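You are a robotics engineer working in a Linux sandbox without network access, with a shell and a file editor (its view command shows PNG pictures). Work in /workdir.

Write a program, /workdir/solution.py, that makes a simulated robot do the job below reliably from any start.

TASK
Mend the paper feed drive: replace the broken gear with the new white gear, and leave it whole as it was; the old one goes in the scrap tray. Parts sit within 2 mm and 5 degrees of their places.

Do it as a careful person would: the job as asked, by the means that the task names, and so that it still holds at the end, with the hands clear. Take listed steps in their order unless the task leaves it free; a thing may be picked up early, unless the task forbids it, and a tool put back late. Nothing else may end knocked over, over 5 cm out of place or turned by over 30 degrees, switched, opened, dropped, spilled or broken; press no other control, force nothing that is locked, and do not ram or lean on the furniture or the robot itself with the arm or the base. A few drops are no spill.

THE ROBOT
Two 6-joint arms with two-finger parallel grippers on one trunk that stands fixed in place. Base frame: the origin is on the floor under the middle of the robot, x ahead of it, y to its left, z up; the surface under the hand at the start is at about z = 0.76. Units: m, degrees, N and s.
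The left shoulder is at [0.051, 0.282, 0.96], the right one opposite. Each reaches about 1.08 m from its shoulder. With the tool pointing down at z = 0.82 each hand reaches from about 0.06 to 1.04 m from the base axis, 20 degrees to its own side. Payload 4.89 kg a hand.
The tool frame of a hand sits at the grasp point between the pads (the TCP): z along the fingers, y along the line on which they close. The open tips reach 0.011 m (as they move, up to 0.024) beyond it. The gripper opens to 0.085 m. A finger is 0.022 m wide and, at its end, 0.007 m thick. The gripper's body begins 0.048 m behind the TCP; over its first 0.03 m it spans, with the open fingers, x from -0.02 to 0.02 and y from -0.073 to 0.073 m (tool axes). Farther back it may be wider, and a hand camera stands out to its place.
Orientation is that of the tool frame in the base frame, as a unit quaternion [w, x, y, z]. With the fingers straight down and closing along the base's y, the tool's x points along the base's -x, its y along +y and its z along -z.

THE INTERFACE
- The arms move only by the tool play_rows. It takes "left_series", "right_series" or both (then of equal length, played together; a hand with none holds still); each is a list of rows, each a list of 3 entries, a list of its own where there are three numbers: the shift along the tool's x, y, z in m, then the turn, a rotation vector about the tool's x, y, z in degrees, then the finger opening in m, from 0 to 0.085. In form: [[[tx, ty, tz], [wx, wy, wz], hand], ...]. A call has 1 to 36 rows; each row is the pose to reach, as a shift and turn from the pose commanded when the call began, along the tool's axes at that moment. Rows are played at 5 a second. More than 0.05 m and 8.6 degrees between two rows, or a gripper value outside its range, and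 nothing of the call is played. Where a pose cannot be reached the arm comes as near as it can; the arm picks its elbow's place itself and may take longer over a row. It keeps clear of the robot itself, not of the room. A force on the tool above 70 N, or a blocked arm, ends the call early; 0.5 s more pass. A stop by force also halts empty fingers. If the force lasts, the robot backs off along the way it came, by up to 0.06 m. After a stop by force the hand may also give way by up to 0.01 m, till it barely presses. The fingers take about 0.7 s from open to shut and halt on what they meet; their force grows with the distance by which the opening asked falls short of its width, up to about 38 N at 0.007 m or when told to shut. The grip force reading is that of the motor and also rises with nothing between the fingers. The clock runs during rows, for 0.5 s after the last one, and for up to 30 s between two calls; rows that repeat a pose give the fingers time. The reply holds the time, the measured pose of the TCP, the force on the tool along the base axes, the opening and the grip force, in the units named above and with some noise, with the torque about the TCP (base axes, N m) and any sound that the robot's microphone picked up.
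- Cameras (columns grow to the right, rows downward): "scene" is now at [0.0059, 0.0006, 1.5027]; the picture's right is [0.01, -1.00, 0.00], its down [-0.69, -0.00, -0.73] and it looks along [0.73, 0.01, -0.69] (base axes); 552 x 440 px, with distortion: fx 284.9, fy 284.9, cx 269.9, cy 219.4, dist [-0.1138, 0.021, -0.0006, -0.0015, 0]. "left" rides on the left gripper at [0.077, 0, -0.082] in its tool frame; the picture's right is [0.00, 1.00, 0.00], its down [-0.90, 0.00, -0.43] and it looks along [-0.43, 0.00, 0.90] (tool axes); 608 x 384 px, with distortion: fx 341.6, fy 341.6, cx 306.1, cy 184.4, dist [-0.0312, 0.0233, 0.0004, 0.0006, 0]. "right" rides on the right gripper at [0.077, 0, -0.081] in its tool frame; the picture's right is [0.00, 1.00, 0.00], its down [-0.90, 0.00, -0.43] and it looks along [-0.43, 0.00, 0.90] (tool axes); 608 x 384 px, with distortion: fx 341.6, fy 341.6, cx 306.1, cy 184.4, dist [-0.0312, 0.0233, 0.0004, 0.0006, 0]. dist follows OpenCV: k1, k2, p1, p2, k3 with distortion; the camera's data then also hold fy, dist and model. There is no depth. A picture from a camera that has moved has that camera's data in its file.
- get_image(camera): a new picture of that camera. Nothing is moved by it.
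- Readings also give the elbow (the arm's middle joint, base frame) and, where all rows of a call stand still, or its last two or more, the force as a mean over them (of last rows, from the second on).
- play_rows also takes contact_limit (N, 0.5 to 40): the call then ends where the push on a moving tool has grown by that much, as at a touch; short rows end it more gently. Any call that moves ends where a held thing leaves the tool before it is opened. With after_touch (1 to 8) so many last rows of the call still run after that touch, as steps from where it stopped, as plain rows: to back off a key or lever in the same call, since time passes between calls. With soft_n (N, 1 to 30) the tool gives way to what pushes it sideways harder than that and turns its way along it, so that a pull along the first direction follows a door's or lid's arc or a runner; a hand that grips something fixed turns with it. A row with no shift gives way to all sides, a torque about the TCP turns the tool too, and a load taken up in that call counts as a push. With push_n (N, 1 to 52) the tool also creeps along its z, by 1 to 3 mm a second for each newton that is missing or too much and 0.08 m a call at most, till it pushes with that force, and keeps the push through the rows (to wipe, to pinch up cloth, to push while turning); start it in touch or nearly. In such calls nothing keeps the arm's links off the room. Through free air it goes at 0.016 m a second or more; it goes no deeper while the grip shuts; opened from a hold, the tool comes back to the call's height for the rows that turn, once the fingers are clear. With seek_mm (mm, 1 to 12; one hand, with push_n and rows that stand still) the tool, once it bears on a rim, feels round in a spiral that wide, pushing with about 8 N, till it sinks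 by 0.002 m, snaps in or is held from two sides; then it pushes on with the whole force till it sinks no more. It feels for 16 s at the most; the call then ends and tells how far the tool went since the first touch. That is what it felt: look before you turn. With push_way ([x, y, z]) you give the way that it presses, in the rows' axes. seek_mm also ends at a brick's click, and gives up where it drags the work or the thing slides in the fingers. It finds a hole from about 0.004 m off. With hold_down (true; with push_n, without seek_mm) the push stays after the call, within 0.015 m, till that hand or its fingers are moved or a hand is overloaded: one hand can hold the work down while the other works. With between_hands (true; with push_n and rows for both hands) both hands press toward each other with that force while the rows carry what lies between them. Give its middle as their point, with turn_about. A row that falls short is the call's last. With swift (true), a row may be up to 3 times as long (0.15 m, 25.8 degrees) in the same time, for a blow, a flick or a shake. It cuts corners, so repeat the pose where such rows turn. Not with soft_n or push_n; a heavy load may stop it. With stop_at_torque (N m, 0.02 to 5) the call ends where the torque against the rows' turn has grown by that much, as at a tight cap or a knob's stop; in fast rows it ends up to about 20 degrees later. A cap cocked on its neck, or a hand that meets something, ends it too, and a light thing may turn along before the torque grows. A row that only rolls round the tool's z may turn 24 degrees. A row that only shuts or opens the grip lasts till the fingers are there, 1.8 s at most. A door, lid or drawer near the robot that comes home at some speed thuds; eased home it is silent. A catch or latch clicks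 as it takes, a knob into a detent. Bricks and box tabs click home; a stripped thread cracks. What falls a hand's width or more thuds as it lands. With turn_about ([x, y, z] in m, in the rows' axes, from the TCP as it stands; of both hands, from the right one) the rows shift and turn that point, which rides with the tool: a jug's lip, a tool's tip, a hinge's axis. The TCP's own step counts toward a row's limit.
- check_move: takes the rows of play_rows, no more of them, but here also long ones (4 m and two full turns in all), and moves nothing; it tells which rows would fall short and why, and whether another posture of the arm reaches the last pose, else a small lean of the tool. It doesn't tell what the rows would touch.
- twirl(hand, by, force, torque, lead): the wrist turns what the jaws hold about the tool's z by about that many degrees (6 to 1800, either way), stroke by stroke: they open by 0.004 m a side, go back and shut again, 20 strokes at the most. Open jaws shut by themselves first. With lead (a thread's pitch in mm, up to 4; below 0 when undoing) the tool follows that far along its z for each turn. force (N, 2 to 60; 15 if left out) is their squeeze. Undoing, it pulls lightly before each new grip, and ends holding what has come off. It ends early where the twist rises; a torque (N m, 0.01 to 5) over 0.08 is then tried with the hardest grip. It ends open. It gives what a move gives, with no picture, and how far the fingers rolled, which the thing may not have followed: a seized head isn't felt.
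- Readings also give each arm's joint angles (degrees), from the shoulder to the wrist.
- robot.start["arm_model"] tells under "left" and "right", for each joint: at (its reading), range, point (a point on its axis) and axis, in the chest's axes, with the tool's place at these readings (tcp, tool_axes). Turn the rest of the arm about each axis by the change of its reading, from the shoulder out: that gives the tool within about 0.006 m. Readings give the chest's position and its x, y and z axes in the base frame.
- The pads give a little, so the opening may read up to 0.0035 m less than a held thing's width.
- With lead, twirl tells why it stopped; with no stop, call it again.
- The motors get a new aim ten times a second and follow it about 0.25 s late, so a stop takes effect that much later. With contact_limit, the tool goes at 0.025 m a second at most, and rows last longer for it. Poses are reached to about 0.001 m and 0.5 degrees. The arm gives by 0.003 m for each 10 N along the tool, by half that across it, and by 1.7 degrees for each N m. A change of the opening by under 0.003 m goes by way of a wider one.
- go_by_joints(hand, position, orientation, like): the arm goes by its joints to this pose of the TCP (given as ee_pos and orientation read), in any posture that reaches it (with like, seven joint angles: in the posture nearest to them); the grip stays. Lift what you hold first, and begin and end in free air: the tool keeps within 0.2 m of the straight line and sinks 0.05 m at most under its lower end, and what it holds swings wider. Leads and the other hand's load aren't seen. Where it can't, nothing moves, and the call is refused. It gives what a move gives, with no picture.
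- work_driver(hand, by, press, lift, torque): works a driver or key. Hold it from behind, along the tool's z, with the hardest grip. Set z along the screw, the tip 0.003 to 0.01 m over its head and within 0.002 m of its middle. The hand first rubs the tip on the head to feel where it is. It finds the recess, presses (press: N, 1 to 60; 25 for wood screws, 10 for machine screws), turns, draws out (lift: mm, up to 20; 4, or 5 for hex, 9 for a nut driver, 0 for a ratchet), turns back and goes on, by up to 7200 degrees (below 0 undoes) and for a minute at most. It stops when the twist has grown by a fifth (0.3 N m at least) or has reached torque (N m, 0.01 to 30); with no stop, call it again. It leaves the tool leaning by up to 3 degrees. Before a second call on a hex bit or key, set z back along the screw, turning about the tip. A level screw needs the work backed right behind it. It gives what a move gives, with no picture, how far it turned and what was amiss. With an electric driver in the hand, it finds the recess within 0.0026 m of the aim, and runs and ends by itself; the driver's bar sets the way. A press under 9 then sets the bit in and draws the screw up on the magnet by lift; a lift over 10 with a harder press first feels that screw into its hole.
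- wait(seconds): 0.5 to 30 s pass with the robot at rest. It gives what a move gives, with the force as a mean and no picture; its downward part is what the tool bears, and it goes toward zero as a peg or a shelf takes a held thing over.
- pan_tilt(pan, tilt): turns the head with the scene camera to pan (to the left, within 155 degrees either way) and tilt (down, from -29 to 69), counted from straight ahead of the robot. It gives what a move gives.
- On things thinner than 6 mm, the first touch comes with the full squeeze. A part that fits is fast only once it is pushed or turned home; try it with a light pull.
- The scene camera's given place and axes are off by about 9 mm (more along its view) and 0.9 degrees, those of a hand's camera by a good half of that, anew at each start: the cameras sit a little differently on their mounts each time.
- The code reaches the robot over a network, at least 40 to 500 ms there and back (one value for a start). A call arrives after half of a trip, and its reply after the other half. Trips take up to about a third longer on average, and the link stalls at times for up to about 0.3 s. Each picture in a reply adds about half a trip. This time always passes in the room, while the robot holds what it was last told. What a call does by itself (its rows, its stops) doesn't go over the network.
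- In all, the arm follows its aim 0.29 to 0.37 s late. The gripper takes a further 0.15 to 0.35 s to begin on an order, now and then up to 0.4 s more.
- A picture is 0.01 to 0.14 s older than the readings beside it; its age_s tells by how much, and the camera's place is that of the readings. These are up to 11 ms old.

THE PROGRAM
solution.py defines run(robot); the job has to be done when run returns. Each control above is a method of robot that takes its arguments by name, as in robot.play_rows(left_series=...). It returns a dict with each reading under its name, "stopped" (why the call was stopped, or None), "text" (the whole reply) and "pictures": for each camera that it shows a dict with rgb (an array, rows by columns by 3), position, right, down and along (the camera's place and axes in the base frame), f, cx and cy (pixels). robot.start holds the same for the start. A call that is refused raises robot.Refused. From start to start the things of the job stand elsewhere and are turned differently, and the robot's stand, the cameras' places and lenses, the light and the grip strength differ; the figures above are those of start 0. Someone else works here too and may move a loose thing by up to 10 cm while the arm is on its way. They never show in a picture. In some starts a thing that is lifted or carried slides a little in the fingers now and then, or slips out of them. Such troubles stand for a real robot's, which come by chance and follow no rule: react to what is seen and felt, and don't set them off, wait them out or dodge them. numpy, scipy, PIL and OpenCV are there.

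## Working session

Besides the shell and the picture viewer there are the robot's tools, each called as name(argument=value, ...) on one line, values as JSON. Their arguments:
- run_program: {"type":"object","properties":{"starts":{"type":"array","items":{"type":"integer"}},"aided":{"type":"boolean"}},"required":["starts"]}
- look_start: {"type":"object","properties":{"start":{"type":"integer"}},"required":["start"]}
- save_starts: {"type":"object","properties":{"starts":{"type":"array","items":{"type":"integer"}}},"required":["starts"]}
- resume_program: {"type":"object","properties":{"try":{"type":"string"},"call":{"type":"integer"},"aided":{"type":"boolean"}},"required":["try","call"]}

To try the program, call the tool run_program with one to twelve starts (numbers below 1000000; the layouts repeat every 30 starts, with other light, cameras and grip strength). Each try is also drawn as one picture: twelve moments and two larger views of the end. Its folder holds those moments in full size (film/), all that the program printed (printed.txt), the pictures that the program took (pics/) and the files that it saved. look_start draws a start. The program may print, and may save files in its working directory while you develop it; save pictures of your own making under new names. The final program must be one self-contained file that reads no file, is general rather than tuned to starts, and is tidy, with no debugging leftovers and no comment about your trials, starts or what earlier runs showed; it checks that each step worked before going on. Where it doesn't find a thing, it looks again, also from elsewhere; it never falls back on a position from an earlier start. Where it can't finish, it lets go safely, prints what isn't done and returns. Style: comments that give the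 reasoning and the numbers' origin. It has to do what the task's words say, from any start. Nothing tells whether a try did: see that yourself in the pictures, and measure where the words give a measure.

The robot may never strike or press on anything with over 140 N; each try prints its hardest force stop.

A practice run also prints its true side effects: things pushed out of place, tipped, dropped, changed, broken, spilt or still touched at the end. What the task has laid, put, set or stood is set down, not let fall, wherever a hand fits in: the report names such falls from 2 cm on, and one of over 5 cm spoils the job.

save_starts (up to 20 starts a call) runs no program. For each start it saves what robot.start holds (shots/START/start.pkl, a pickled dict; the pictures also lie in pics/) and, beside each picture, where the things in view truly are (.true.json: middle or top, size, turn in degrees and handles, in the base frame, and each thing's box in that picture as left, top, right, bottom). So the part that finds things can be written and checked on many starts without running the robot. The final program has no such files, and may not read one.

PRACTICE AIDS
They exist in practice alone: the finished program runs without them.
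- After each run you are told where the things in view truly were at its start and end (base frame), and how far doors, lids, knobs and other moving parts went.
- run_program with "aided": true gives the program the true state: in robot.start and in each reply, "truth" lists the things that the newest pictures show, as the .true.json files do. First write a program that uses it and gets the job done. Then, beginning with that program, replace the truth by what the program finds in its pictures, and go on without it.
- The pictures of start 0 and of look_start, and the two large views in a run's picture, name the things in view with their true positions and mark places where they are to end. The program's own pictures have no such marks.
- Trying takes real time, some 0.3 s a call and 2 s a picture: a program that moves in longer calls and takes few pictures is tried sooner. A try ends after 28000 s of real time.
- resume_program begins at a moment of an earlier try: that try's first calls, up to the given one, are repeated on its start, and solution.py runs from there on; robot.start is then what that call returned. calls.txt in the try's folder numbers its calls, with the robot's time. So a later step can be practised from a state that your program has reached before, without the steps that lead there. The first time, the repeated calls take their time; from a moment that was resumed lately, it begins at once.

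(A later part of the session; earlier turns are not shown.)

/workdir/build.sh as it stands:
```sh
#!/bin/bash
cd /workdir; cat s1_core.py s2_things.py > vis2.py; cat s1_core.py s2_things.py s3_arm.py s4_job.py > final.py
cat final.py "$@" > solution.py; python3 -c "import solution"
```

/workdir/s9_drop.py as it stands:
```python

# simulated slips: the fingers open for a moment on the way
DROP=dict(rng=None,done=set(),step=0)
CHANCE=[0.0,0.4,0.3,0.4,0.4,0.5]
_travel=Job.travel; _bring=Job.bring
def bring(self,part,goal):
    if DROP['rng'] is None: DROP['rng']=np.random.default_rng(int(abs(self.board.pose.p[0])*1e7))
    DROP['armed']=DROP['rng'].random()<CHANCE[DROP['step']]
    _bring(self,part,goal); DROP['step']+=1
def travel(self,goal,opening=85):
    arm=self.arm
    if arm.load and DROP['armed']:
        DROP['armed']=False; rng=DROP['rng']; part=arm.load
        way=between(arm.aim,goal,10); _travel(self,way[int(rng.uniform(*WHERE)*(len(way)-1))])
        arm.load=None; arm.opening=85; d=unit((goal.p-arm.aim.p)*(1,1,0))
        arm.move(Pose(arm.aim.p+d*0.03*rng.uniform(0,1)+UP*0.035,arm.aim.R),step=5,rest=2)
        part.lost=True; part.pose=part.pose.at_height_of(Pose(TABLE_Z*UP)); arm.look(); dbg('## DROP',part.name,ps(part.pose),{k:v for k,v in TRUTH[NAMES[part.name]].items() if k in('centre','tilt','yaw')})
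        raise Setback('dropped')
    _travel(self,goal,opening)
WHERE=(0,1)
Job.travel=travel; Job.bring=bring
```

```bash
cd /workdir && cat s2_things.py
```

```text
# ---------------------------------------------------------------- the things on the bench
# Each thing has a pose and tells its solid columns, so that the hand can keep clear of it.

# Hue, saturation and least value, wide enough for the cameras' casts and the table's sheen.
TEAL, BROWN, RED = ((165, 204), (0.12, 1), 30), ((14, 36), (0.28, 1), 40), ((-15, 12), (0.3, 1), 40)
BLUE, BEIGE, WHITE = ((206, 245), (0.18, 1), 30), ((33, 66), (0.14, 0.55), 70), ((0, 360), (0, 0.14), 100)
TABLE_RGB = (42, 97, 110)


def column(pose, half_x, half_y, radius, top):
    """A column whose plan is a rectangle grown by `radius`; `top` is above the pose (all in mm)."""
    return np.r_[pose.p[:2], np.radians(pose.yaw), half_x * MM, half_y * MM, radius * MM, pose.p[2] + top * MM]


class Support:
    """A thing that parts are taken from and put on. It stands level, at a known height."""
    anchor = np.zeros(3)  # the middle of its patch of colour
    pose = None

    def bears(self, part):
        return bool(np.all(np.abs(self.pose.inv()(part.pose.p)) < np.array(self.extent) * MM))

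    def spot(self, view):
        """Try the colour model on every patch of its colour, turned every way. Returns pose and score."""
        found = [(None, 0.0)]
        for middle in view.patches(self.colour, TABLE_Z + self.level * MM + self.anchor[2], self.areas):
            if 0.3 < middle[0] < 1.1 and abs(middle[1]) < 0.7:
                shifted = self.colours - np.r_[self.anchor, 0, 0, 0]
                pose, score = search_colours(view, Pose(middle), shifted, (self.leeway, self.leeway, 0, 0, 0, 180))
                found.append((pose * Pose(-self.anchor), score * self.is_real(view, pose * Pose(-self.anchor))))
        return best(found)

    def is_real(self, view, pose):
        return True

    def refine(self, view):
        """Its pose as seen from close by, or None if it is not there. What is fixed stays as it is."""
        return self.pose


class Drive(Support):
    """Its frame is the middle of the plate's top; y runs from the blue gear to the motor's pinion."""
    name, level, extent, symmetry = "drive", 42, (35, 77, 10), 360
    colour, areas, leeway, sure = BLUE, (200, 4000), 12, 0.62
    LAST, MIDDLE, FIRST, MOTOR = (flat(0, y, 1) for y in (-32.5, -3.7, 22.8, 48.4))
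    anchor = LAST((0, 0, 0.018))
    colours = np.vstack([
        paint((80, 84, 88), FIRST(circle(17, 5, 20)[:11]), FIRST(circle(4, 12, 6))),  # black gear
        paint((170, 155, 90), MOTOR(circle(3.8, 4, 8))),  # brass pinion
        paint((180, 155, 60), line((-31.8, 40, 0), (-31.8, 68, 0), 3)),  # yellow label
        paint((55, 57, 60), lattice((-6.5, 6.5), (-85, -73, 73, 85), (2.7, 2.7))),  # clamps
        paint((130, 138, 140), rectangle(26, 67, 0, 0, 10)),  # plate
        paint((100, 125, 175), LAST(circle(19, 18, 20)), LAST(circle(13, 18, 10))),  # blue gear
        paint((170, 160, 125), MIDDLE(circle(16.5, 11.7, 20)[:11]), MIDDLE(circle(4, 22, 6)))])  # broken gear

    def is_real(self, view, pose):
        """The leaflet has a drawing of it, but that has paper all round, not table or tray."""
        pixels = view.project(pose(rectangle(60, 112, -42, 0, 10)[:, :3]))
        return view.sample(pixels, view.coloured(TEAL) + view.coloured(RED)).sum() > 0.5 * view.shows(pixels).sum()

    @staticmethod
    def edges(eye):
        """Label, plate and clamps: they show with the cover on or off."""
        x, y = eye[:2] / MM
        edges = [line((-29.9, 40, 0), (-29.9, 67, 0))] + [line((-33.2, y, 0), (-30.4, y, 0), 1) for y in (38.5, 69)]
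        for s in (1, -1):
            edges += [line((34.2 * s, -69, z), (34.2 * s, 69, z), 3) for z in ((0, -1.9) if s * x > 36 else (0,))]
            z = 2.7 if s * y > 70 else 0
            edges.append(line((-8, 71.1 * s, z), (8, 71.1 * s, z), 1.5))
            for t in (1, -1):
                if s * y < 77:
                    edges.append(line((12 * t, 76 * s, 0), (28 * t, 76 * s, 0)))
                z = 2.7 if t * x < 9 else 0
                edges.append(line((9 * t, 72 * s, z), (9 * t, (85 if z else 75) * s, z)))
        return np.vstack(edges)

    def calibrate(self, views):
        """From views of several sides: the camera's true place on the hand, the drive's pose, the share met.

        An error of the mount turns with the hand while the drive stays, so the two come apart."""
        matches = []
        for view in views:
            pose, _ = search_colours(view, self.pose, self.colours, (24, 24, 0, 0, 0, 8))
            pose, _ = search_edges([view], pose, self.edges, (3, 3, 8, 0, 0, 2), 2)
            pose, _ = fit([view], pose, self.edges, (5, 5, 5, 1, 1, 1))
            matches.append(find_edges(view, pose, self.edges, 1.5, 2))

        def residuals(step):
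            for view in views:
                view.remount(step[:6])
            return misfit(views, self.pose.nudged(step[6:]), matches)

        step = np.zeros(12)
        for scale in (20, 5, 1, 0.4, 0.4):
            step, share = solve(residuals, matches, step, (5, 5, 5, 0.6, 0.6, 0.6, 20, 20, 0.3, 0.05, 0.05, 5), scale)
            if scale <= 1:
                matches = [find_edges(view, self.pose.nudged(step[6:]), self.edges, 1.5, 2) for view in views]
        return step[:6], self.pose.nudged(step[6:]), share

    def way_out(self, part):
        """The shift that draws a gear out from under the plate's edge, should it have rolled there."""
        x, y, z = self.pose.inv()(part.pose.p) / MM
        return self.pose.R[:, 0] * np.sign(x) * max(0, 62 - abs(x)) * MM * (z < -10 and abs(y) < 100)

    def columns(self):
        parts = [(Pose(), 45, 96, 0, -36), (Pose(), 35, 77, 0, 0), (Pose(), 20, 90, 0, -2),  # base, plate, stands
                 (self.LAST, 0, 0, 2, 30), (self.MIDDLE, 0, 0, 2, 24.5),  # shafts
                 (self.FIRST, 0, 0, 20.5, 6), (self.FIRST, 0, 0, 7.5, 17), (self.MOTOR, 0, 0, 7, 9)]
        parts += [(flat(x, y, 0), 2, 2, 0, 7) for x in (23, -23) for y in (57, -57)]  # the cover's posts
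        parts += [(flat(0, y, 0), 9, 8, 0, 8) for y in (79, -79)]  # clamps and their bolts
        # Behind it, 60 mm off at the nearest, the leaflet leans back by 26 degrees, 270 high: a staircase.
        parts += [(flat(360 + z / 2, 0, -self.level), 300, 800, 0, z + 30) for z in range(0, 270, 30)]
        return [column(self.pose * where, *size) for where, *size in parts]


class Board(Support):
    """The peg board, 137 square. Its frame is the middle of its top."""
    name, level, extent, symmetry = "peg board", 6, (68, 68, 10), 90
    colour, areas, leeway, sure = BROWN, (6000, 26000), 20, 0.72
    PEGS = [flat(x, y, 0) for x in (38.1, -38.1) for y in (38.1, -38.1)]
    colours = np.vstack([paint((140, 98, 65), rectangle(62, 62, 0, 0, 10), rectangle(18, 18, 0, 0, 12)),
                         paint(TABLE_RGB, rectangle(77, 77, -6, 0, 10))])

    @staticmethod
    def edges(eye):
        """The outline of its top, the lower edge of each side that faces the camera, and the pegs' sides."""
        top = rectangle(68.7, 68.7, 0, 6)
        outward = np.where(np.abs(top[:, :3]) > 67 * MM, np.sign(top[:, :3]), 0)
        lower = top[outward @ eye > 68 * MM] - np.r_[6 * MM * UP, 0, 0, 0]
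        feet = [peg.p / MM + side * unit(np.cross(UP, eye - peg.p)) for peg in Board.PEGS for side in (2, -2)]
        return np.vstack([top, lower] + [line(foot, foot + 8 * UP, 1) for foot in feet])

    def refine(self, view):
        """The hand hides much of it, so a fit may settle a peg's width off; several starts compete."""
        rough, _ = search_colours(view, self.pose, self.colours, (20, 20, 0, 0, 0, 6))
        rough, _ = search_edges([view], rough, self.edges, (6, 6, 0, 0, 0, 3))
        starts = [rough * flat(x, y, 0) for x in (-3, 0, 3) for y in (-3, 0, 3)]
        pose, share = best(fit([view], start, self.edges, (4, 4, 1, 0, 0, 2), (5, 3, 2, 1.5)) for start in starts)
        return pose.at_height_of(self.pose) if share > 0.55 and pose.near(self.pose, 22, 10) else None

    def columns(self):
        return [column(self.pose, 68, 68, 0, 0)] + [column(self.pose * peg, 0, 0, 2, 10) for peg in self.PEGS]


class Tray(Support):
    """The scrap tray, 100 x 130 with sloping walls. Its frame is the middle of its floor."""
    name, level, extent, symmetry = "scrap tray", 4, (45, 60, 25), 180
    colour, areas, leeway, sure = RED, (4000, 20000), 20, 0.68
    anchor = UP * 0.015
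    colours = np.vstack([paint((190, 75, 75), rectangle(46, 61, 20, 0, 10), rectangle(15, 30, 0, 0, 15)),
                         paint(TABLE_RGB, rectangle(55, 70, 20, 0, 10))])

    def refine(self, view):
        """From close by its ends may be hidden, so the old pose stays unless a new one is clearly better."""
        pose, score = search_colours(view, self.pose, self.colours, (20, 20, 0, 0, 0, 6))
        if score < colour_score(view, self.pose, np.zeros((1, 6)), self.colours)[0] + 0.05:
            pose = self.pose
        return pose if score > 0.45 and pose.near(self.pose, 22, 10) else None

    def columns(self):
        walls = [(flat(45 * s, 0, 0), 5, 65) for s in (1, -1)] + [(flat(0, 60 * s, 0), 50, 5) for s in (1, -1)]
        return [column(self.pose, 50, 65, 0, 0)] + [column(self.pose * where, *half, 0, 20) for where, *half in walls]


class Part:
    """A loose part. `pose` is where it was last seen; `lost` says that it is not there any more."""
    pose, lost = None, False

    def grips(self):
        """Each way to hold it as it lies, as (cost, grip).

        The pads stay parallel to its axis; deep, straight and central grips hold best."""
        for spin, lean in product(self.spins, range(-180, 180, 5)):
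            R = downward(spin, lean)
            hand = self.pose * Pose(R=R)
            if not workable(lean_of(hand)) or abs(roll_of(hand)) > 35:
                continue
            slant = max(abs(lean_of(hand)), abs(roll_of(hand)))
            for (cost, width, height, past), shift, spare in product(self.bites(lean), self.shifts, (13, 7)):
                middle = turn(UP, spin) @ (shift, 0, height)
                pose = Pose((middle - R[:, 2] * (tip_reach(width) - past)) * MM, R)
                x, _, z = pose.inv()(self.outline).T / MM
                if np.all(z > np.where(np.abs(x) < 22, -24, -42)):  # clear of the fingers' links and the body
                    yield cost + slant / 5 + abs(shift) / 5 + (13 - spare) / 3, Grip(pose, width, width + spare)

    def bites(self, lean):
        """Where the pads may bite: cost, its width there, the height, and how far the tips go past that."""
        return [((self.depths[0] - past) / 4, self.width, self.waist, past) for past in self.depths]

    def rest(self, grip):
        """The least of the tilts at which it can be left on the table in this grip, or None."""
        return min((tilt for tilt in self.rests if workable(lean_of(grip.pose) + tilt)), key=abs, default=None)


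class Gear(Part):
    """A gear of module 0.8, in mm from the middle of its foot: a boss, the wheel, a hub or pinion on top."""
    spins, shifts = range(-180, 180, 15), (0,)
    rests = *range(-70, 71, 5), 180  # up to 70 degrees it tips onto its boss; beyond, it may stay on its rim
    distance = 0.16  # from which single teeth show well

    def __init__(self, name, colour, teeth, under, face, height):
        self.name, self.colour, self.teeth, self.height = name, colour, teeth, height
        self.under, self.face = under, face
        self.radius, self.width, self.waist = 0.4 * teeth + 0.12, 0.8 * teeth - 1, (under + face) / 2
        # How far the tips pass the wheel's middle; the deepest ends 1.8 mm above the foot.
        self.depths = [self.waist - 1.8] + [past for past in (10, 7, 5, 3.5) if past < self.waist - 3]
        self.outline = np.vstack([circle(self.radius + 1, under, 16), circle(self.radius + 1, face, 16),
                                  circle(4.3, 0, 6), circle(7.5, height, 6)])

    def bites(self, lean):
        """Where there is no room round the wheel, hub or boss will do; they are 12 and 9 thick."""
        ends = {0: [(12, 12, self.face + 2, 0)], -180: [(12, 9, self.under - 2, 0)]}
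        return super().bites(lean) + ends.get(lean, [])

    def columns(self):
        tops = self.pose(self.outline)[:, 2] / MM
        wheel, hub = self.pose((0, 0, self.waist * MM)), self.pose((0, 0, self.height * MM))
        return [column(Pose((*wheel[:2], 0)), 0, 0, self.radius + 1, tops[:32].max()),
                column(Pose((*hub[:2], 0)), 0, 0, 7.5, tops.max())]

    def side(self, eye):
        """The heights of the wheel's face and of the bore's end on the side that is turned to the eye."""
        return (self.face, self.height) if eye[2] > self.waist * MM else (self.under, 0)

    def edges(self, eye):
        """Tip, flank, root and flank of each tooth, with a tooth on the x axis; the bore, weighted thrice."""
        out, (face, end) = circle(1, 0, 4 * self.teeth) / MM, self.side(eye)
        radius = self.radius + np.resize([1.0, 0, -0.6, 0], (len(out), 1))
        way = np.cross(UP, out) + np.resize([0, -2.5, 0, 2.5], (len(out), 1)) * out
        teeth = np.hstack([(out * radius + UP * face) * MM, unit(way)])
        return np.vstack([teeth] + [ring(2, end, 16)] * 3)

    def tooth_waves(self, view, pose, steps):
        """The beat of tooth and gap, as a complex number for each nudged pose and each tooth.

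        Its angle tells where in its pitch the tooth stands; if all agree, the sum's size nears 1."""
        face, _ = self.side(pose.inv()(view.camera.p))
        rim, inside = circle(self.radius + 0.1, face, 4 * self.teeth), circle(self.radius - 2.5, face, self.teeth)
        pixels = view.project(pose.scatter(steps, np.vstack([rim, inside])))
        rim, inside = np.split(view.sample(pixels, view.smooth), [4 * self.teeth], axis=1)
        unlike = np.linalg.norm(rim.reshape(len(steps), -1, 4, 3) - inside[:, :, None], axis=-1)
        wave, seen = -unlike @ np.array([1, 1j, -1, -1j]), view.shows(pixels[:, :4 * self.teeth:4])
        return seen * wave / (np.abs(wave) + 6) / np.maximum(seen.sum(1, keepdims=True), 0.7 * self.teeth)

    def measure(self, view, guess, span):
        """The pose near the guess, and how sure that is: the share of edges met, if beat and colour agree."""
        def beat(steps, stage):
            # At first only neighbouring teeth need be in step; in the end, all of them.
            sectors = np.linspace(0, self.teeth, max(1, 8 >> stage), endpoint=False).astype(int)
            return np.abs(np.add.reduceat(self.tooth_waves(view, guess, steps), sectors, axis=1)).sum(1)

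        def attempt():
            pose, strength = search(beat, guess, span, (0.6, 0.6, 1.2, 3, 3, 1))
            phase = np.angle(self.tooth_waves(view, pose, np.zeros((1, 6))).sum(), deg=True) / self.teeth
            slack = np.minimum(span, (3, 3, 3, 6, 6, 0)) + (0, 0, 0, 0, 0, 1)
            pose, share = fit([view], pose * flat(0, 0, 0, phase), self.edges, slack, (2, 1.5, 1.5, 1), 0.5)
            colour = view.sample(view.project(pose(circle(15, self.waist))), view.coloured(self.colour)).mean()
            # A gear is round: its turn is kept as it was guessed.
            return pose * flat(0, 0, 0, (pose.inv() * guess).yaw), share * (strength > 0.35 and colour > 0.3)

        # The beat has side peaks half a pitch off, so several searches compete.
        return best(attempt() for _ in range(3))

    def standing(self, view):
        if abs(unit(self.pose.inv()(view.camera.p))[2]) < 0.6:
            return self.pose, 1  # so nearly edge on, the teeth hide each other
        if self.pose.tilt > 0.1:
            return self.measure(view, self.pose, (5, 5, 4, 4, 4, 0))
        pose, share = self.measure(view, self.pose, (8, 8, 1.5, 0, 0, 0))
        return pose.at_height_of(self.pose), share

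    def placed(self, view):
        return self.measure(view, self.pose, (5, 5, 5, 3, 3, 0))

    def held(self, view):
        """The pads centre it and square it; it can slide between them, and swing about their line."""
        across = self.pose.R.T @ view.camera.R[:, 0]
        spin = flat(0, 0, 0, np.degrees(np.arctan2(-across[0], across[1])))
        pose, share = self.measure(view, self.pose * spin, (8, 1.2, 10, 2, 14, 0))
        return pose * spin.inv(), share

    def glimpses(self, view):
        """Where it may lie, the likeliest first: round patches of its colour and size, and its last place."""
        grid = lattice(np.arange(-300, 301, 4), np.arange(-300, 301, 4), 0) + view.on_level(view.K[:2, 2], 0.795)
        probes = np.vstack([circle(10, 0, 6), circle(15, 0, 10), circle(30, 0, 16)])
        found = view.sample(view.project(grid[:, None] + probes), view.coloured(self.colour))
        away = np.hypot(*(grid - self.pose.p)[:, :2].T)
        scores = np.maximum(found[:, :16].mean(1) - found[:, 16:].mean(1) - away / 0.5, 0.5 * (away < 3 * MM))
        guesses = []
        while scores.max() > 0.3 and len(guesses) < 3:
            guesses.append(Pose(grid[scores.argmax()]))
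            scores[np.linalg.norm(grid - guesses[-1].p, axis=1) < 30 * MM] = 0
        return guesses

    def identify(self, views, guess):
        """Its pose however it lies, given a point near its wheel: first the rough ring, then the single teeth.

        The wheel looks alike from both sides; the height of the bore's end tells which one is up."""
        rings = np.vstack([circle(self.radius - 0.3, 0, 24), circle(self.radius - 6, 0, 12)])
        maps = [np.dstack([view.roughness(), view.coloured(self.colour)]) for view in views]
        blurred = [[cv2.GaussianBlur(each, (0, 0), width) for each in maps] for width in (3, 2, 1, 1, 1)]

        def ring_score(steps, stage):
            found = sum(view.sample(view.project(guess.scatter(steps, rings)), each)
                        for view, each in zip(views, blurred[stage]))
            return found[:, :24, 0].mean(1) + 0.5 * (found[:, 24:, 1] - found[:, 24:, 0]).mean(1)

        face, _ = search(ring_score, guess, (35, 35, 32, 60, 60, 0), (3, 3, 5, 12, 12, 1))
        view = min(views, key=lambda view: angle_between(unit(view.camera.p - face.p), face.R[:, 2]))
        ways = []
        for side, height, end in 2 * ((Pose(), self.face, self.height), (OVER, self.under, 0)):
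            pose, share = self.measure(view, face * side * flat(0, 0, -height), (2.5, 2.5, 4, 9, 9, 0))
            _, bore = fit(views, pose, lambda eye: ring(2, end, 24), (1, 1, 0.5, 0, 0, 0), (2, 1.5, 1), 0.5)
            ways.append(((pose, share), bore + share / 2, pose * flat(0, 0, height) * side))
            face = best(ways)[2]
        return best(ways)[0]


class Cover(Part):
    """The clear cover, 54 x 120 x 36, in mm from the middle of its rim."""
    name, width, waist, distance = "cover", 54, 22, 0.2
    spins, shifts, depths = (90, -90), (0, 15, -15, 45, -45), (16, 10, 4, -4)
    rests = 0, 90, -90, 180  # on its rim, on end or on its roof
    outline = lattice((-27, 0, 27), np.linspace(-60, 60, 9), (0, 36))

    def columns(self):
        points = self.pose(self.outline).astype(np.float32) / MM
        middle, (width, length), yaw = cv2.minAreaRect(points[:, :2].copy())
        return [column(flat(*middle, 0, yaw), width / 2, length / 2, 0, points[:, 2].max())]

    @staticmethod
    def edges(eye):
        """Its outline and, seen through it, its walls' inner edges, where pictures show these rounded edges."""
        x, y = eye[:2] / MM
        edges = [rectangle(25.4, 58.8, 34.2, 4, 4)]
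        for s in (1, -1):
            if s * x > 27:
                edges.append(line((26.9 * s, -58, 1.4), (26.9 * s, 58, 1.4)))
            else:
                edges += [line((26.8 * s, -57, 37.4), (26.8 * s, 57, 37.4)),
                          line((25.2 * s, -56, 1.4), (25.2 * s, 56, 1.4), 4)]
            if s * y > 60:
                edges.append(line((-25, 61 * s, 1.4), (25, 61 * s, 1.4), 1))
            else:
                edges += [line((-24, 59.3 * s, 37.4), (24, 59.3 * s, 37.4), 1),
                          line((-23, 58.4 * s, 1.4), (23, 58.4 * s, 1.4), 4)]
            edges += [line((25.7 * s, 61 * t, 2), (25.7 * s, 61 * t, 33))
                      for t in (1, -1) if (s * x > 27) != (t * y > 60)]
        # From its open side it looks much the same.
        edges = np.vstack(edges)
        return edges if eye[2] > 18 * MM else edges * (1, 1, -1, 1, 1, -1) + (0, 0, 36 * MM, 0, 0, 0)

    def measure(self, view, guess, span):
        """Inner and outer edges are easily mixed up, so several starts compete."""
        starts = [guess] + [search_edges([view], guess, self.edges, span, width)[0] for width in (3, 6)]
        return best(fit([view], pose, self.edges, np.minimum(span, 3)) for pose in starts)

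    def standing(self, view):
        return self.measure(view, self.pose, (8, 8, 0, 0, 0, 5) if self.pose.tilt < 1 else (4, 4, 4, 4, 4, 4))

    def placed(self, view):
        return self.measure(view, self.pose, (3, 3, 5, 2, 2, 2))

    def held(self, view):
        return self.measure(view, self.pose, (0.8, 8, 10, 8, 0.8, 0.8))

    def glimpses(self, view):
        """The best match on the table within 12 cm, and its last place."""
        last = flat(*self.pose((0, 0, 18 * MM))[:2] / MM, TABLE_Z / MM, self.pose.yaw)
        return [search_edges([view], last, self.edges, (120, 120, 0, 0, 0, 25))[0], last]

    def identify(self, views, guess):
        """It stands level on the table, lies askew on top of something, or has hardly moved."""
        ways = (guess, (30, 30, 0, 0, 0, 20)), (guess.raised(35), (35, 25, 25, 20, 40, 20)), (self.pose, (9,) * 6)
        finds = []
        for (start, span), width in product(ways, (4, 8)):
            rough, _ = search_edges(views, start, self.edges, span, width)
            finds.append(search_edges(views, rough, self.edges, np.minimum(span, 9)))
        pose, score = best(finds)
        return pose, 3 * score  # a true match scores a fifth or more, clutter an eighth
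```

```bash
cd /workdir && cat s3_arm.py s9_debug.py; cat edit.py show.py
```

```text
# ---------------------------------------------------------------- the arms

class Setback(Exception):
    """A step did not go as planned; the transfer goes on from a fresh look."""


class Stuck(Exception):
    """Nothing more can be tried."""


def rise(points, columns, beside, over):
    """How far the points must rise to be `over` above all columns that are nearer than `beside` (all in mm)."""
    x, y, yaw, half_x, half_y, radius, top = columns.T
    dx, dy = points[:, :1] - x, points[:, 1:2] - y
    gap = np.hypot(np.maximum(np.abs(dx * np.cos(yaw) + dy * np.sin(yaw)) - half_x, 0),
                   np.maximum(np.abs(dy * np.cos(yaw) - dx * np.sin(yaw)) - half_y, 0)) - radius
    return np.max((top - points[:, 2:]) / MM + over, where=gap < beside * MM, initial=0)


def between(start, goal, step):
    """Poses on the straight way, at most `step` mm and 7 degrees apart. The heading never passes 180."""
    a, b = (np.r_[pose.p, heading_of(pose), lean_of(pose), roll_of(pose)] for pose in (start, goal))
    count = int(max(np.linalg.norm((b - a)[:3]) / MM / step, np.linalg.norm((b - a)[3:]) / 7)) + 1
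    return [Pose(each[:3], downward(*each[3:])) for each in np.linspace(a, b, count + 1)[1:]]


class Arm:
    """One arm. `aim` is the pose last commanded and `pose` the one measured; widths are in mm."""

    def __init__(self, robot, side):
        self.robot, self.side, self.sign = robot, side, 1 if side == "left" else -1
        self.note(robot.start)
        self.aim, self.opening = self.pose, 85
        self.mount, self.cast = np.zeros(6), colour_cast(robot.start["pictures"][side]["rgb"])
        # The part held, the grip on it, and how often it failed to seat in this grip.
        self.load, self.grip, self.misses = None, None, 0
        self.heard = ""

    def note(self, reply):
        w, x, y, z = reply[self.side + "_orientation"]
        self.pose = Pose(reply[self.side + "_ee_pos"], Rotation.from_quat([x, y, z, w]).as_matrix())
        self.width, self.pull = reply[self.side + "_grip_width"] / MM, -reply[self.side + "_ft_force"][2]

    def reaches(self, tool, slack=0):
        """From the arm model: upper arm and forearm span 817 mm, of which 14 less `slack` are kept in hand.

        The wrist's joints lie 0.242 m behind the TCP, 0.133 m beside the arm's plane and 0.1 m apart;
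        the first of them must stay 0.1 m above the table."""
        wrist = tool.p - 0.242 * tool.R[:, 2] - (0.06, 0.42 * self.sign, 0.96)
        bearing = np.arctan2(wrist[1], wrist[0]) + self.sign * np.arcsin(min(1, 0.133 / np.hypot(*wrist[:2])))
        out = np.array([np.cos(bearing), np.sin(bearing), 0])
        joint = wrist - 0.1 * unit(np.cross(tool.R[:, 2], np.cross(UP, out)))
        return (np.hypot(joint @ out, joint[2]) / MM < 817 - 14 + slack and abs(heading_of(tool)) < 137 + slack
                and 0.96 + joint[2] > TABLE_Z + 0.1 - slack * MM)

    def points(self, opening):
        """The hand, on its way from its present width to `opening`, and its load, in the tool frame."""
        if self.load:
            return np.vstack([hand_points(self.width, self.width), self.grip.pose.inv()(self.load.outline)])
        return hand_points(min(self.width, opening), max(self.width, opening))

    def height_over(self, tool):
        return (self.pose.p[2] - tool.p[2]) / MM

    def look(self):
        return View(self.robot.get_image(camera=self.side)["pictures"][self.side], self.width, self.mount, self.cast)

    def play(self, poses, **options):
        """One call of play_rows. Returns whether all of it was played."""
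        steps = [self.aim.step_to(pose) for pose in poses]
        rows = [[(step[:3] * MM).tolist(), step[3:].tolist(), self.opening * MM] for step in steps]
        reply = self.robot.play_rows(**{self.side + "_series": rows}, **options)
        self.note(reply)
        self.heard += "".join(line for line in reply["text"].splitlines() if line.startswith("heard"))
        done = not reply["stopped"] and "out of reach" not in reply["text"]
        self.aim = poses[-1] if done and "push_n" not in options else self.pose
        if self.load:
            part, part.pose = self.load, self.pose * self.grip.pose.inv()
            if self.width < self.grip.width - 5 or "left the tool" in reply["text"]:
                self.load, part.lost, part.pose = None, True, part.pose.at_height_of(Pose(TABLE_Z * UP))
                raise Setback(f"the {part.name} slipped out of the fingers")
        return done

    def move(self, *goals, step=30, rest=1, **options):
        """Through the goals in rows of `step` mm, then `rest` rows to settle. Returns whether it got there."""
        goals = [self.aim, *goals]
        poses = [pose for start, goal in zip(goals, goals[1:]) for pose in between(start, goal, step)]
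        poses += goals[-1:] * rest
        return all(self.play(poses[i:i + 36], **options) for i in range(0, len(poses), 36))

    def align(self, tolerance):
        """The joints stick and slip by a millimetre or two: take most of what is left as the aim's error."""
        goal = self.aim
        for _ in range(3):
            if self.pose.near(goal, tolerance, 0.7):
                break
            self.aim = goal.nudged(0.7 * goal.step_to(self.pose))
            self.move(goal, step=2)

    def spread(self, opening):
        self.opening = opening
        self.move(rest=3)

# ================================================================ development only
import builtins, pickle, time, traceback
np.set_printoptions(suppress=True, linewidth=220, precision=1, floatmode='fixed')
LOG=[]; TRUTH={}; STATE=dict(n=0,job=None,calls=0)
NAMES={'cover':'clear gear cover','blue gear':'blue gear','broken gear':'broken gear','white gear':'white gear','peg board':'gear peg board','scrap tray':'scrap tray'}
def dbg(*a):
    with open('debug.txt','a') as f: builtins.print(*a,file=f)
def print(*a):
    dbg('##',*a)
    if a[0].startswith("Stop"): builtins.print(*a)
def true_err(name,pose):
    t=TRUTH.get(NAMES.get(name))
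    if not t or not pose: return ''
    h={'cover':18,'blue gear':13.5,'broken gear':11,'white gear':11}.get(name,0)
    e=(pose((0,0,h*MM))-t['centre'])/MM
    return 'err %s true tilt %s yaw %s'%(e if h else e[:2],t['tilt'],t['yaw']+90)
def ps(p): return 'None' if not p else '%s yaw %.1f tilt %.1f'%(p.p/MM,p.yaw,p.tilt)
class Spy:
    def __init__(s,robot): s.r=robot; s.start=robot.start; s.Refused=robot.Refused
    def play_rows(s,**k):
        STATE['calls']+=1; r=s.r.play_rows(**k); STATE['reply']=r; return r
    def get_image(s,camera):
        STATE['calls']+=1; r=s.r.get_image(camera=camera); STATE['n']+=1
        for t in r.get('truth') or []:
            if 'centre' in t: TRUTH[t['name']]=t
        job=STATE['job']; arm=job.arm
        LOG.append(dict(n=STATE['n'],side=camera,w=arm.width,mount=arm.mount,cast=arm.cast,pic={k:v for k,v in r['pictures'][camera].items() if k!='rgb'},truth=r.get('truth'),
            by=[f.name for f in traceback.extract_stack()[-7:-2]],
            poses={t.name:(t.pose.p,t.pose.R) for t in job.parts+job.supports if t.pose},after={}))
        return r
def wrap_method(cls,name,after):
    f=getattr(cls,name)
    def g(self,*a,**k):
        t=time.process_time(); r=f(self,*a,**k); after(self,r,time.process_time()-t,*a,**k); return r
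    setattr(cls,name,g)
def _play(arm,r,t,poses,**o):
    R=STATE['reply']
    extra=[l[:70] for l in R['text'].split('\n') if not l.startswith(('left_','right_','chest','head','time_s','left joints','right joints'))]
    dbg('   ',STATE['calls'],arm.side[0],traceback.extract_stack()[-5].name,traceback.extract_stack()[-6].name,'t%.0f'%R['time_s'],len(poses),arm.pose.p/MM,'h%.0f'%heading_of(arm.pose),'e',(arm.pose.p-poses[-1].p)/MM,'F',np.array(R[arm.side+'_ft_force']),'w%.1f'%arm.width,*extra)
wrap_method(Arm,'play',_play)
def _measure(kind):
    def f(self,r,t,*a):
        pose,share=r
        if LOG and pose: LOG[-1]['after'][self.name]=(pose.p,pose.R,share)
        dbg('  pic',STATE['n'],kind,self.name,ps(pose),'share %.2f'%share,'step',self.pose.step_to(pose) if pose else '',true_err(self.name,pose),'%.1fs'%t)
    return f
for c in (Gear,Cover):
    for k in ('standing','placed','held','identify'):
        if hasattr(c,k): wrap_method(c,k,_measure(k))
    if hasattr(c,'glimpses'): wrap_method(c,'glimpses',lambda s,r,t,*a:dbg('  pic',STATE['n'],'glimpses',s.name,[(g.p/MM).round().tolist() for g in r],TRUTH.get(NAMES[s.name],{}).get('centre'),'%.1fs'%t))
for c in (Board,Tray): wrap_method(c,'refine',lambda s,r,t,*a:dbg('  pic',STATE['n'],'refine',s.name,ps(r),s.pose.step_to(r) if r else '',true_err(s.name,r)))
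wrap_method(Support,'spot',lambda s,r,t,*a:dbg('  spot',s.name,'%.2f'%r[1],ps(r[0]),true_err(s.name,r[0])))
wrap_method(Drive,'calibrate',lambda s,r,t,v:dbg('  CAL',len(v),r[0],ps(r[1]),'share %.2f'%r[2],'%.1fs'%t))
wrap_method(Job,'plan',lambda s,r,t,part,*a:dbg('PLAN',part.name,'none' if not r else ' '.join(map(str,(r[0].side,'h%.0f'%heading_of(part.pose*r[1].pose),type(a[0]).__name__,'lean%.0f'%lean_of(part.pose*r[1].pose),'roll%.0f'%roll_of(part.pose*r[1].pose),'rho%.0f'%lean_of(r[1].pose),r[1].pose.p/MM,'w%.0f/%.0f'%(r[1].width,r[1].opening)))),'%.1fs'%t))
wrap_method(Job,'__init__',lambda s,r,t,*a:STATE.update(job=s))
_run=run
def run(robot):
    try: _run(Spy(robot))
    finally: pickle.dump(LOG,open('log.pkl','wb'))
def sub(f,*pairs):
    s=open(f).read()
    for a,b in pairs:
        assert s.count(a)==1,(f,a,s.count(a))
        s=s.replace(a,b)
    open(f,'w').write(s)
def between_marks(f,a,b,new):
    s=open(f).read(); i=s.index(a); j=s.index(b,i) if b else len(s)
    open(f,'w').write(s[:i]+new+s[j:])
from data import *
import sys,json
run=sys.argv[1]; F=sorted(f for f in glob.glob('runs/'+run+'/pics/*.png') if not os.path.basename(f).startswith('000'))
sel=[int(a) for a in sys.argv[2:]]; ims=[]
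for n in sel:
    f=F[n-1]; j=json.load(open(f[:-4]+'.json')); print(n,os.path.basename(f),np.array(j['position'])*1000,j['along'])
    ims.append(label(upright(cv2.imread(f)[...,::-1]),str(n)))
sheet(ims,'pics/z1.png',3 if len(ims)>4 else 2)
```

```bash
cd /workdir && ./build.sh s9_debug.py s9_drop.py && ls runs | tail -5
```

```text
025_start73
025_start74
025_start75
025_start76
025_start77
```

run_program(starts=[78,79,90,91,92,93,94,95], aided=true)

```text
start 78: the program ran to its end; ended at 384 s after 151 calls; force stops 0; side effects: none; picture: runs/026_start78/film.png
truly, at the start (base frame, m): black gear middle [0.84, -0.007, 0.81], turned -90.0 degrees; white gear middle [0.685, 0.148, 0.777], turned -104.0 degrees; blue gear middle [0.84, -0.062, 0.816], turned -90.0 degrees; clear gear cover middle [0.84, -0.03, 0.82], turned -90.0 degrees; broken gear middle [0.84, -0.034, 0.814], turned -90.0 degrees; scrap tray top [0.794, -0.296, 0.764], turned -121.0 degrees; scrap tray middle [0.794, -0.296, 0.772], turned -121.0 degrees; printer module middle [0.958, -0.369, 0.779], turned 88.0 degrees; gear peg board middle [0.731, 0.176, 0.768], turned -104.0 degrees; small module board middle [0.977, -0.369, 0.786], turned 88.0 degrees; printer module middle [0.959, -0.449, 0.779], turned 88.0 degrees; small module board middle [0.978, -0.45, 0.786], turned 88.0 degrees
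truly, at the end (base frame, m): black gear middle [0.84, -0.007, 0.81], turned -90.0 degrees; white gear middle [0.84, -0.034, 0.814], turned -104.0 degrees; blue gear middle [0.84, -0.063, 0.816], turned 68.0 degrees; clear gear cover middle [0.84, -0.03, 0.82], turned -90.0 degrees; broken gear middle [0.797, -0.301, 0.775], turned -90.0 degrees; scrap tray top [0.796, -0.301, 0.764], turned -119.0 degrees

start 79: the program ran to its end; ended at 367 s after 151 calls; force stops 0; side effects: none; picture: runs/026_start79/film.png
truly, at the start (base frame, m): black gear middle [0.79, 0.043, 0.81], turned -90.0 degrees; white gear middle [0.651, 0.242, 0.777], turned -107.0 degrees; blue gear middle [0.79, -0.012, 0.816], turned -90.0 degrees; clear gear cover middle [0.79, 0.02, 0.82], turned -90.0 degrees; broken gear middle [0.79, 0.016, 0.814], turned -90.0 degrees; scrap tray top [0.685, -0.056, 0.764], turned 103.0 degrees; gear peg board middle [0.698, 0.267, 0.768], turned -107.0 degrees; scrap tray middle [0.685, -0.056, 0.772], turned 103.0 degrees; printer module middle [0.908, -0.319, 0.779], turned 88.0 degrees; small module board middle [0.927, -0.319, 0.786], turned 88.0 degrees; printer module middle [0.909, -0.399, 0.779], turned 88.0 degrees; leaflet middle [0.949, 0.199, 0.893], turned -85.0 degrees; small module board middle [0.928, -0.4, 0.786], turned 88.0 degrees; printer module middle [0.976, -0.32, 0.779], turned 89.0 degrees; small module board middle [0.995, -0.321, 0.786], turned 89.0 degrees; printer module middle [0.975, -0.4, 0.779], turned 90.0 degrees
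truly, at the end (base frame, m): black gear middle [0.79, 0.043, 0.81], turned -89.0 degrees; white gear middle [0.79, 0.016, 0.814], turned -105.0 degrees; blue gear middle [0.79, -0.012, 0.816], turned -176.0 degrees; clear gear cover middle [0.79, 0.02, 0.82], turned -90.0 degrees; broken gear middle [0.686, -0.055, 0.775], turned -92.0 degrees; scrap tray top [0.685, -0.056, 0.764], turned 103.0 degrees; gear peg board middle [0.699, 0.267, 0.768], turned -107.0 degrees

start 90: the program ran to its end; ended at 412 s after 175 calls; force stops 0; side effects: none; picture: runs/026_start90/film.png
truly, at the start (base frame, m): black gear middle [0.79, 0.043, 0.81], turned -90.0 degrees; white gear middle [0.672, 0.172, 0.777], turned -71.0 degrees; blue gear middle [0.79, -0.012, 0.816], turned -90.0 degrees; clear gear cover middle [0.79, 0.02, 0.82], turned -90.0 degrees; broken gear middle [0.79, 0.016, 0.814], turned -90.0 degrees; scrap tray top [0.721, -0.245, 0.764], turned -92.0 degrees; gear peg board middle [0.695, 0.22, 0.768], turned -71.0 degrees; scrap tray middle [0.721, -0.245, 0.772], turned -92.0 degrees
truly, at the end (base frame, m): black gear middle [0.79, 0.043, 0.81], turned -90.0 degrees; white gear middle [0.672, 0.172, 0.777], turned -71.0 degrees; blue gear middle [0.671, -0.064, 0.773], turned -175.0 degrees; clear gear cover middle [0.668, 0.02, 0.778], turned -88.0 degrees; broken gear middle [0.79, 0.016, 0.814], turned -89.0 degrees; scrap tray top [0.722, -0.246, 0.764], turned -92.0 degrees
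Stopping, because the blue gear would not go to its place. Not done: take the blue gear off, scrap the broken gear, fit the white gear, refit the blue gear, refit the cover.

start 91: the program ran to its end; ended at 539 s after 244 calls; force stops 0; side effects: none; picture: runs/026_start91/film.png
truly, at the start (base frame, m): black gear middle [0.74, 0.143, 0.81], turned -90.0 degrees; white gear middle [0.669, 0.334, 0.777], turned -68.0 degrees; blue gear middle [0.74, 0.088, 0.816], turned -90.0 degrees; clear gear cover middle [0.74, 0.12, 0.82], turned -90.0 degrees; broken gear middle [0.74, 0.116, 0.814], turned -90.0 degrees; scrap tray top [0.647, -0.141, 0.764], turned -112.0 degrees; scrap tray middle [0.647, -0.141, 0.772], turned -112.0 degrees; gear peg board middle [0.69, 0.383, 0.768], turned -68.0 degrees; leaflet middle [0.934, 0.281, 0.893], turned -92.0 degrees; printer module middle [0.858, -0.219, 0.779], turned 88.0 degrees; small module board middle [0.877, -0.219, 0.786], turned 88.0 degrees
truly, at the end (base frame, m): black gear middle [0.74, 0.143, 0.81], turned -90.0 degrees; white gear middle [0.74, 0.116, 0.814], turned 103.0 degrees; blue gear middle [0.74, 0.088, 0.816], turned 39.0 degrees; clear gear cover middle [0.74, 0.12, 0.82], turned 90.0 degrees; broken gear middle [0.649, -0.14, 0.775], turned -97.0 degrees; scrap tray top [0.647, -0.141, 0.764], turned -112.0 degrees; gear peg board middle [0.69, 0.385, 0.768], turned -68.0 degrees

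start 92: the program ran to its end; ended at 498 s after 234 calls; force stops 0; side effects: none; picture: runs/026_start92/film.png
truly, at the start (base frame, m): black gear middle [0.84, -0.007, 0.81], turned -90.0 degrees; white gear middle [0.74, 0.186, 0.777], turned -78.0 degrees; blue gear middle [0.84, -0.062, 0.816], turned -90.0 degrees; clear gear cover middle [0.84, -0.03, 0.82], turned -90.0 degrees; broken gear middle [0.84, -0.034, 0.814], turned -90.0 degrees; scrap tray top [0.786, -0.324, 0.764], turned -109.0 degrees; gear peg board middle [0.769, 0.231, 0.768], turned -78.0 degrees
truly, at the end (base frame, m): black gear middle [0.84, -0.007, 0.81], turned -90.0 degrees; white gear middle [0.84, -0.033, 0.814], turned -75.0 degrees; blue gear middle [0.84, -0.063, 0.816], turned 40.0 degrees; clear gear cover middle [0.84, -0.03, 0.82], turned 90.0 degrees; broken gear middle [0.797, -0.334, 0.775], turned -93.0 degrees; scrap tray top [0.797, -0.334, 0.764], turned -106.0 degrees

start 93: the program ran to its end; ended at 402 s after 168 calls; force stops 0; side effects: none; picture: runs/026_start93/film.png
truly, at the start (base frame, m): black gear middle [0.79, 0.143, 0.81], turned -90.0 degrees; white gear middle [0.689, 0.349, 0.777], turned -90.0 degrees; blue gear middle [0.79, 0.088, 0.816], turned -90.0 degrees; clear gear cover middle [0.79, 0.12, 0.82], turned -90.0 degrees; broken gear middle [0.79, 0.116, 0.814], turned -90.0 degrees; scrap tray top [0.699, 0.119, 0.767], turned 0.0 degrees; gear peg board middle [0.728, 0.387, 0.768], turned -90.0 degrees; scrap tray middle [0.698, 0.119, 0.775], turned 0.0 degrees
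truly, at the end (base frame, m): black gear middle [0.79, 0.143, 0.81], turned -90.0 degrees; white gear middle [0.79, 0.117, 0.814], turned -83.0 degrees; blue gear middle [0.79, 0.087, 0.817], turned -85.0 degrees; clear gear cover middle [0.79, 0.12, 0.82], turned -90.0 degrees; broken gear middle [0.696, 0.118, 0.778], turned -89.0 degrees; scrap tray top [0.699, 0.119, 0.767], turned 0.0 degrees; gear peg board middle [0.726, 0.387, 0.768], turned -91.0 degrees

start 94: the program ran to its end; ended at 241 s after 113 calls; force stops 0; side effects: none; picture: runs/026_start94/film.png
truly, at the start (base frame, m): black gear middle [0.84, -0.007, 0.81], turned -90.0 degrees; white gear middle [0.735, 0.212, 0.777], turned -120.0 degrees; blue gear middle [0.84, -0.062, 0.816], turned -90.0 degrees; clear gear cover middle [0.84, -0.03, 0.82], turned -90.0 degrees; broken gear middle [0.84, -0.034, 0.814], turned -90.0 degrees; scrap tray top [0.737, -0.04, 0.767], turned -129.0 degrees; scrap tray middle [0.736, -0.04, 0.775], turned -129.0 degrees; gear peg board middle [0.788, 0.226, 0.768], turned -120.0 degrees
truly, at the end (base frame, m): black gear middle [0.84, -0.007, 0.81], turned -90.0 degrees; white gear middle [0.84, -0.034, 0.814], turned -121.0 degrees; blue gear middle [0.84, -0.062, 0.816], turned -90.0 degrees; clear gear cover middle [0.84, -0.03, 0.82], turned -90.0 degrees; broken gear middle [0.735, -0.039, 0.778], turned -83.0 degrees; scrap tray top [0.737, -0.04, 0.767], turned -129.0 degrees

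start 95: the program ran to its end; ended at 410 s after 169 calls; force stops 0; side effects: none; picture: runs/026_start95/film.png
truly, at the start (base frame, m): black gear middle [0.79, -0.007, 0.81], turned -90.0 degrees; white gear middle [0.628, 0.17, 0.777], turned -93.0 degrees; blue gear middle [0.79, -0.062, 0.816], turned -90.0 degrees; clear gear cover middle [0.79, -0.03, 0.82], turned -90.0 degrees; broken gear middle [0.79, -0.034, 0.814], turned -90.0 degrees; scrap tray top [0.692, -0.289, 0.764], turned -70.0 degrees; scrap tray middle [0.692, -0.289, 0.772], turned -70.0 degrees; printer module middle [0.908, -0.369, 0.779], turned 88.0 degrees; gear peg board middle [0.668, 0.206, 0.768], turned -93.0 degrees; small module board middle [0.927, -0.369, 0.786], turned 88.0 degrees; printer module middle [0.909, -0.449, 0.779], turned 88.0 degrees; small module board middle [0.928, -0.45, 0.786], turned 88.0 degrees; printer module middle [0.976, -0.37, 0.779], turned 89.0 degrees; small module board middle [0.995, -0.371, 0.786], turned 89.0 degrees
truly, at the end (base frame, m): black gear middle [0.79, -0.007, 0.81], turned -95.0 degrees; white gear middle [0.79, -0.033, 0.814], turned -25.0 degrees; blue gear middle [0.79, -0.063, 0.816], turned -90.0 degrees; clear gear cover middle [0.79, -0.03, 0.82], turned -90.0 degrees; broken gear middle [0.691, -0.29, 0.775], turned 90.0 degrees; scrap tray top [0.692, -0.289, 0.764], turned -70.0 degrees; scrap tray middle [0.692, -0.289, 0.772], turned -70.0 degrees
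```

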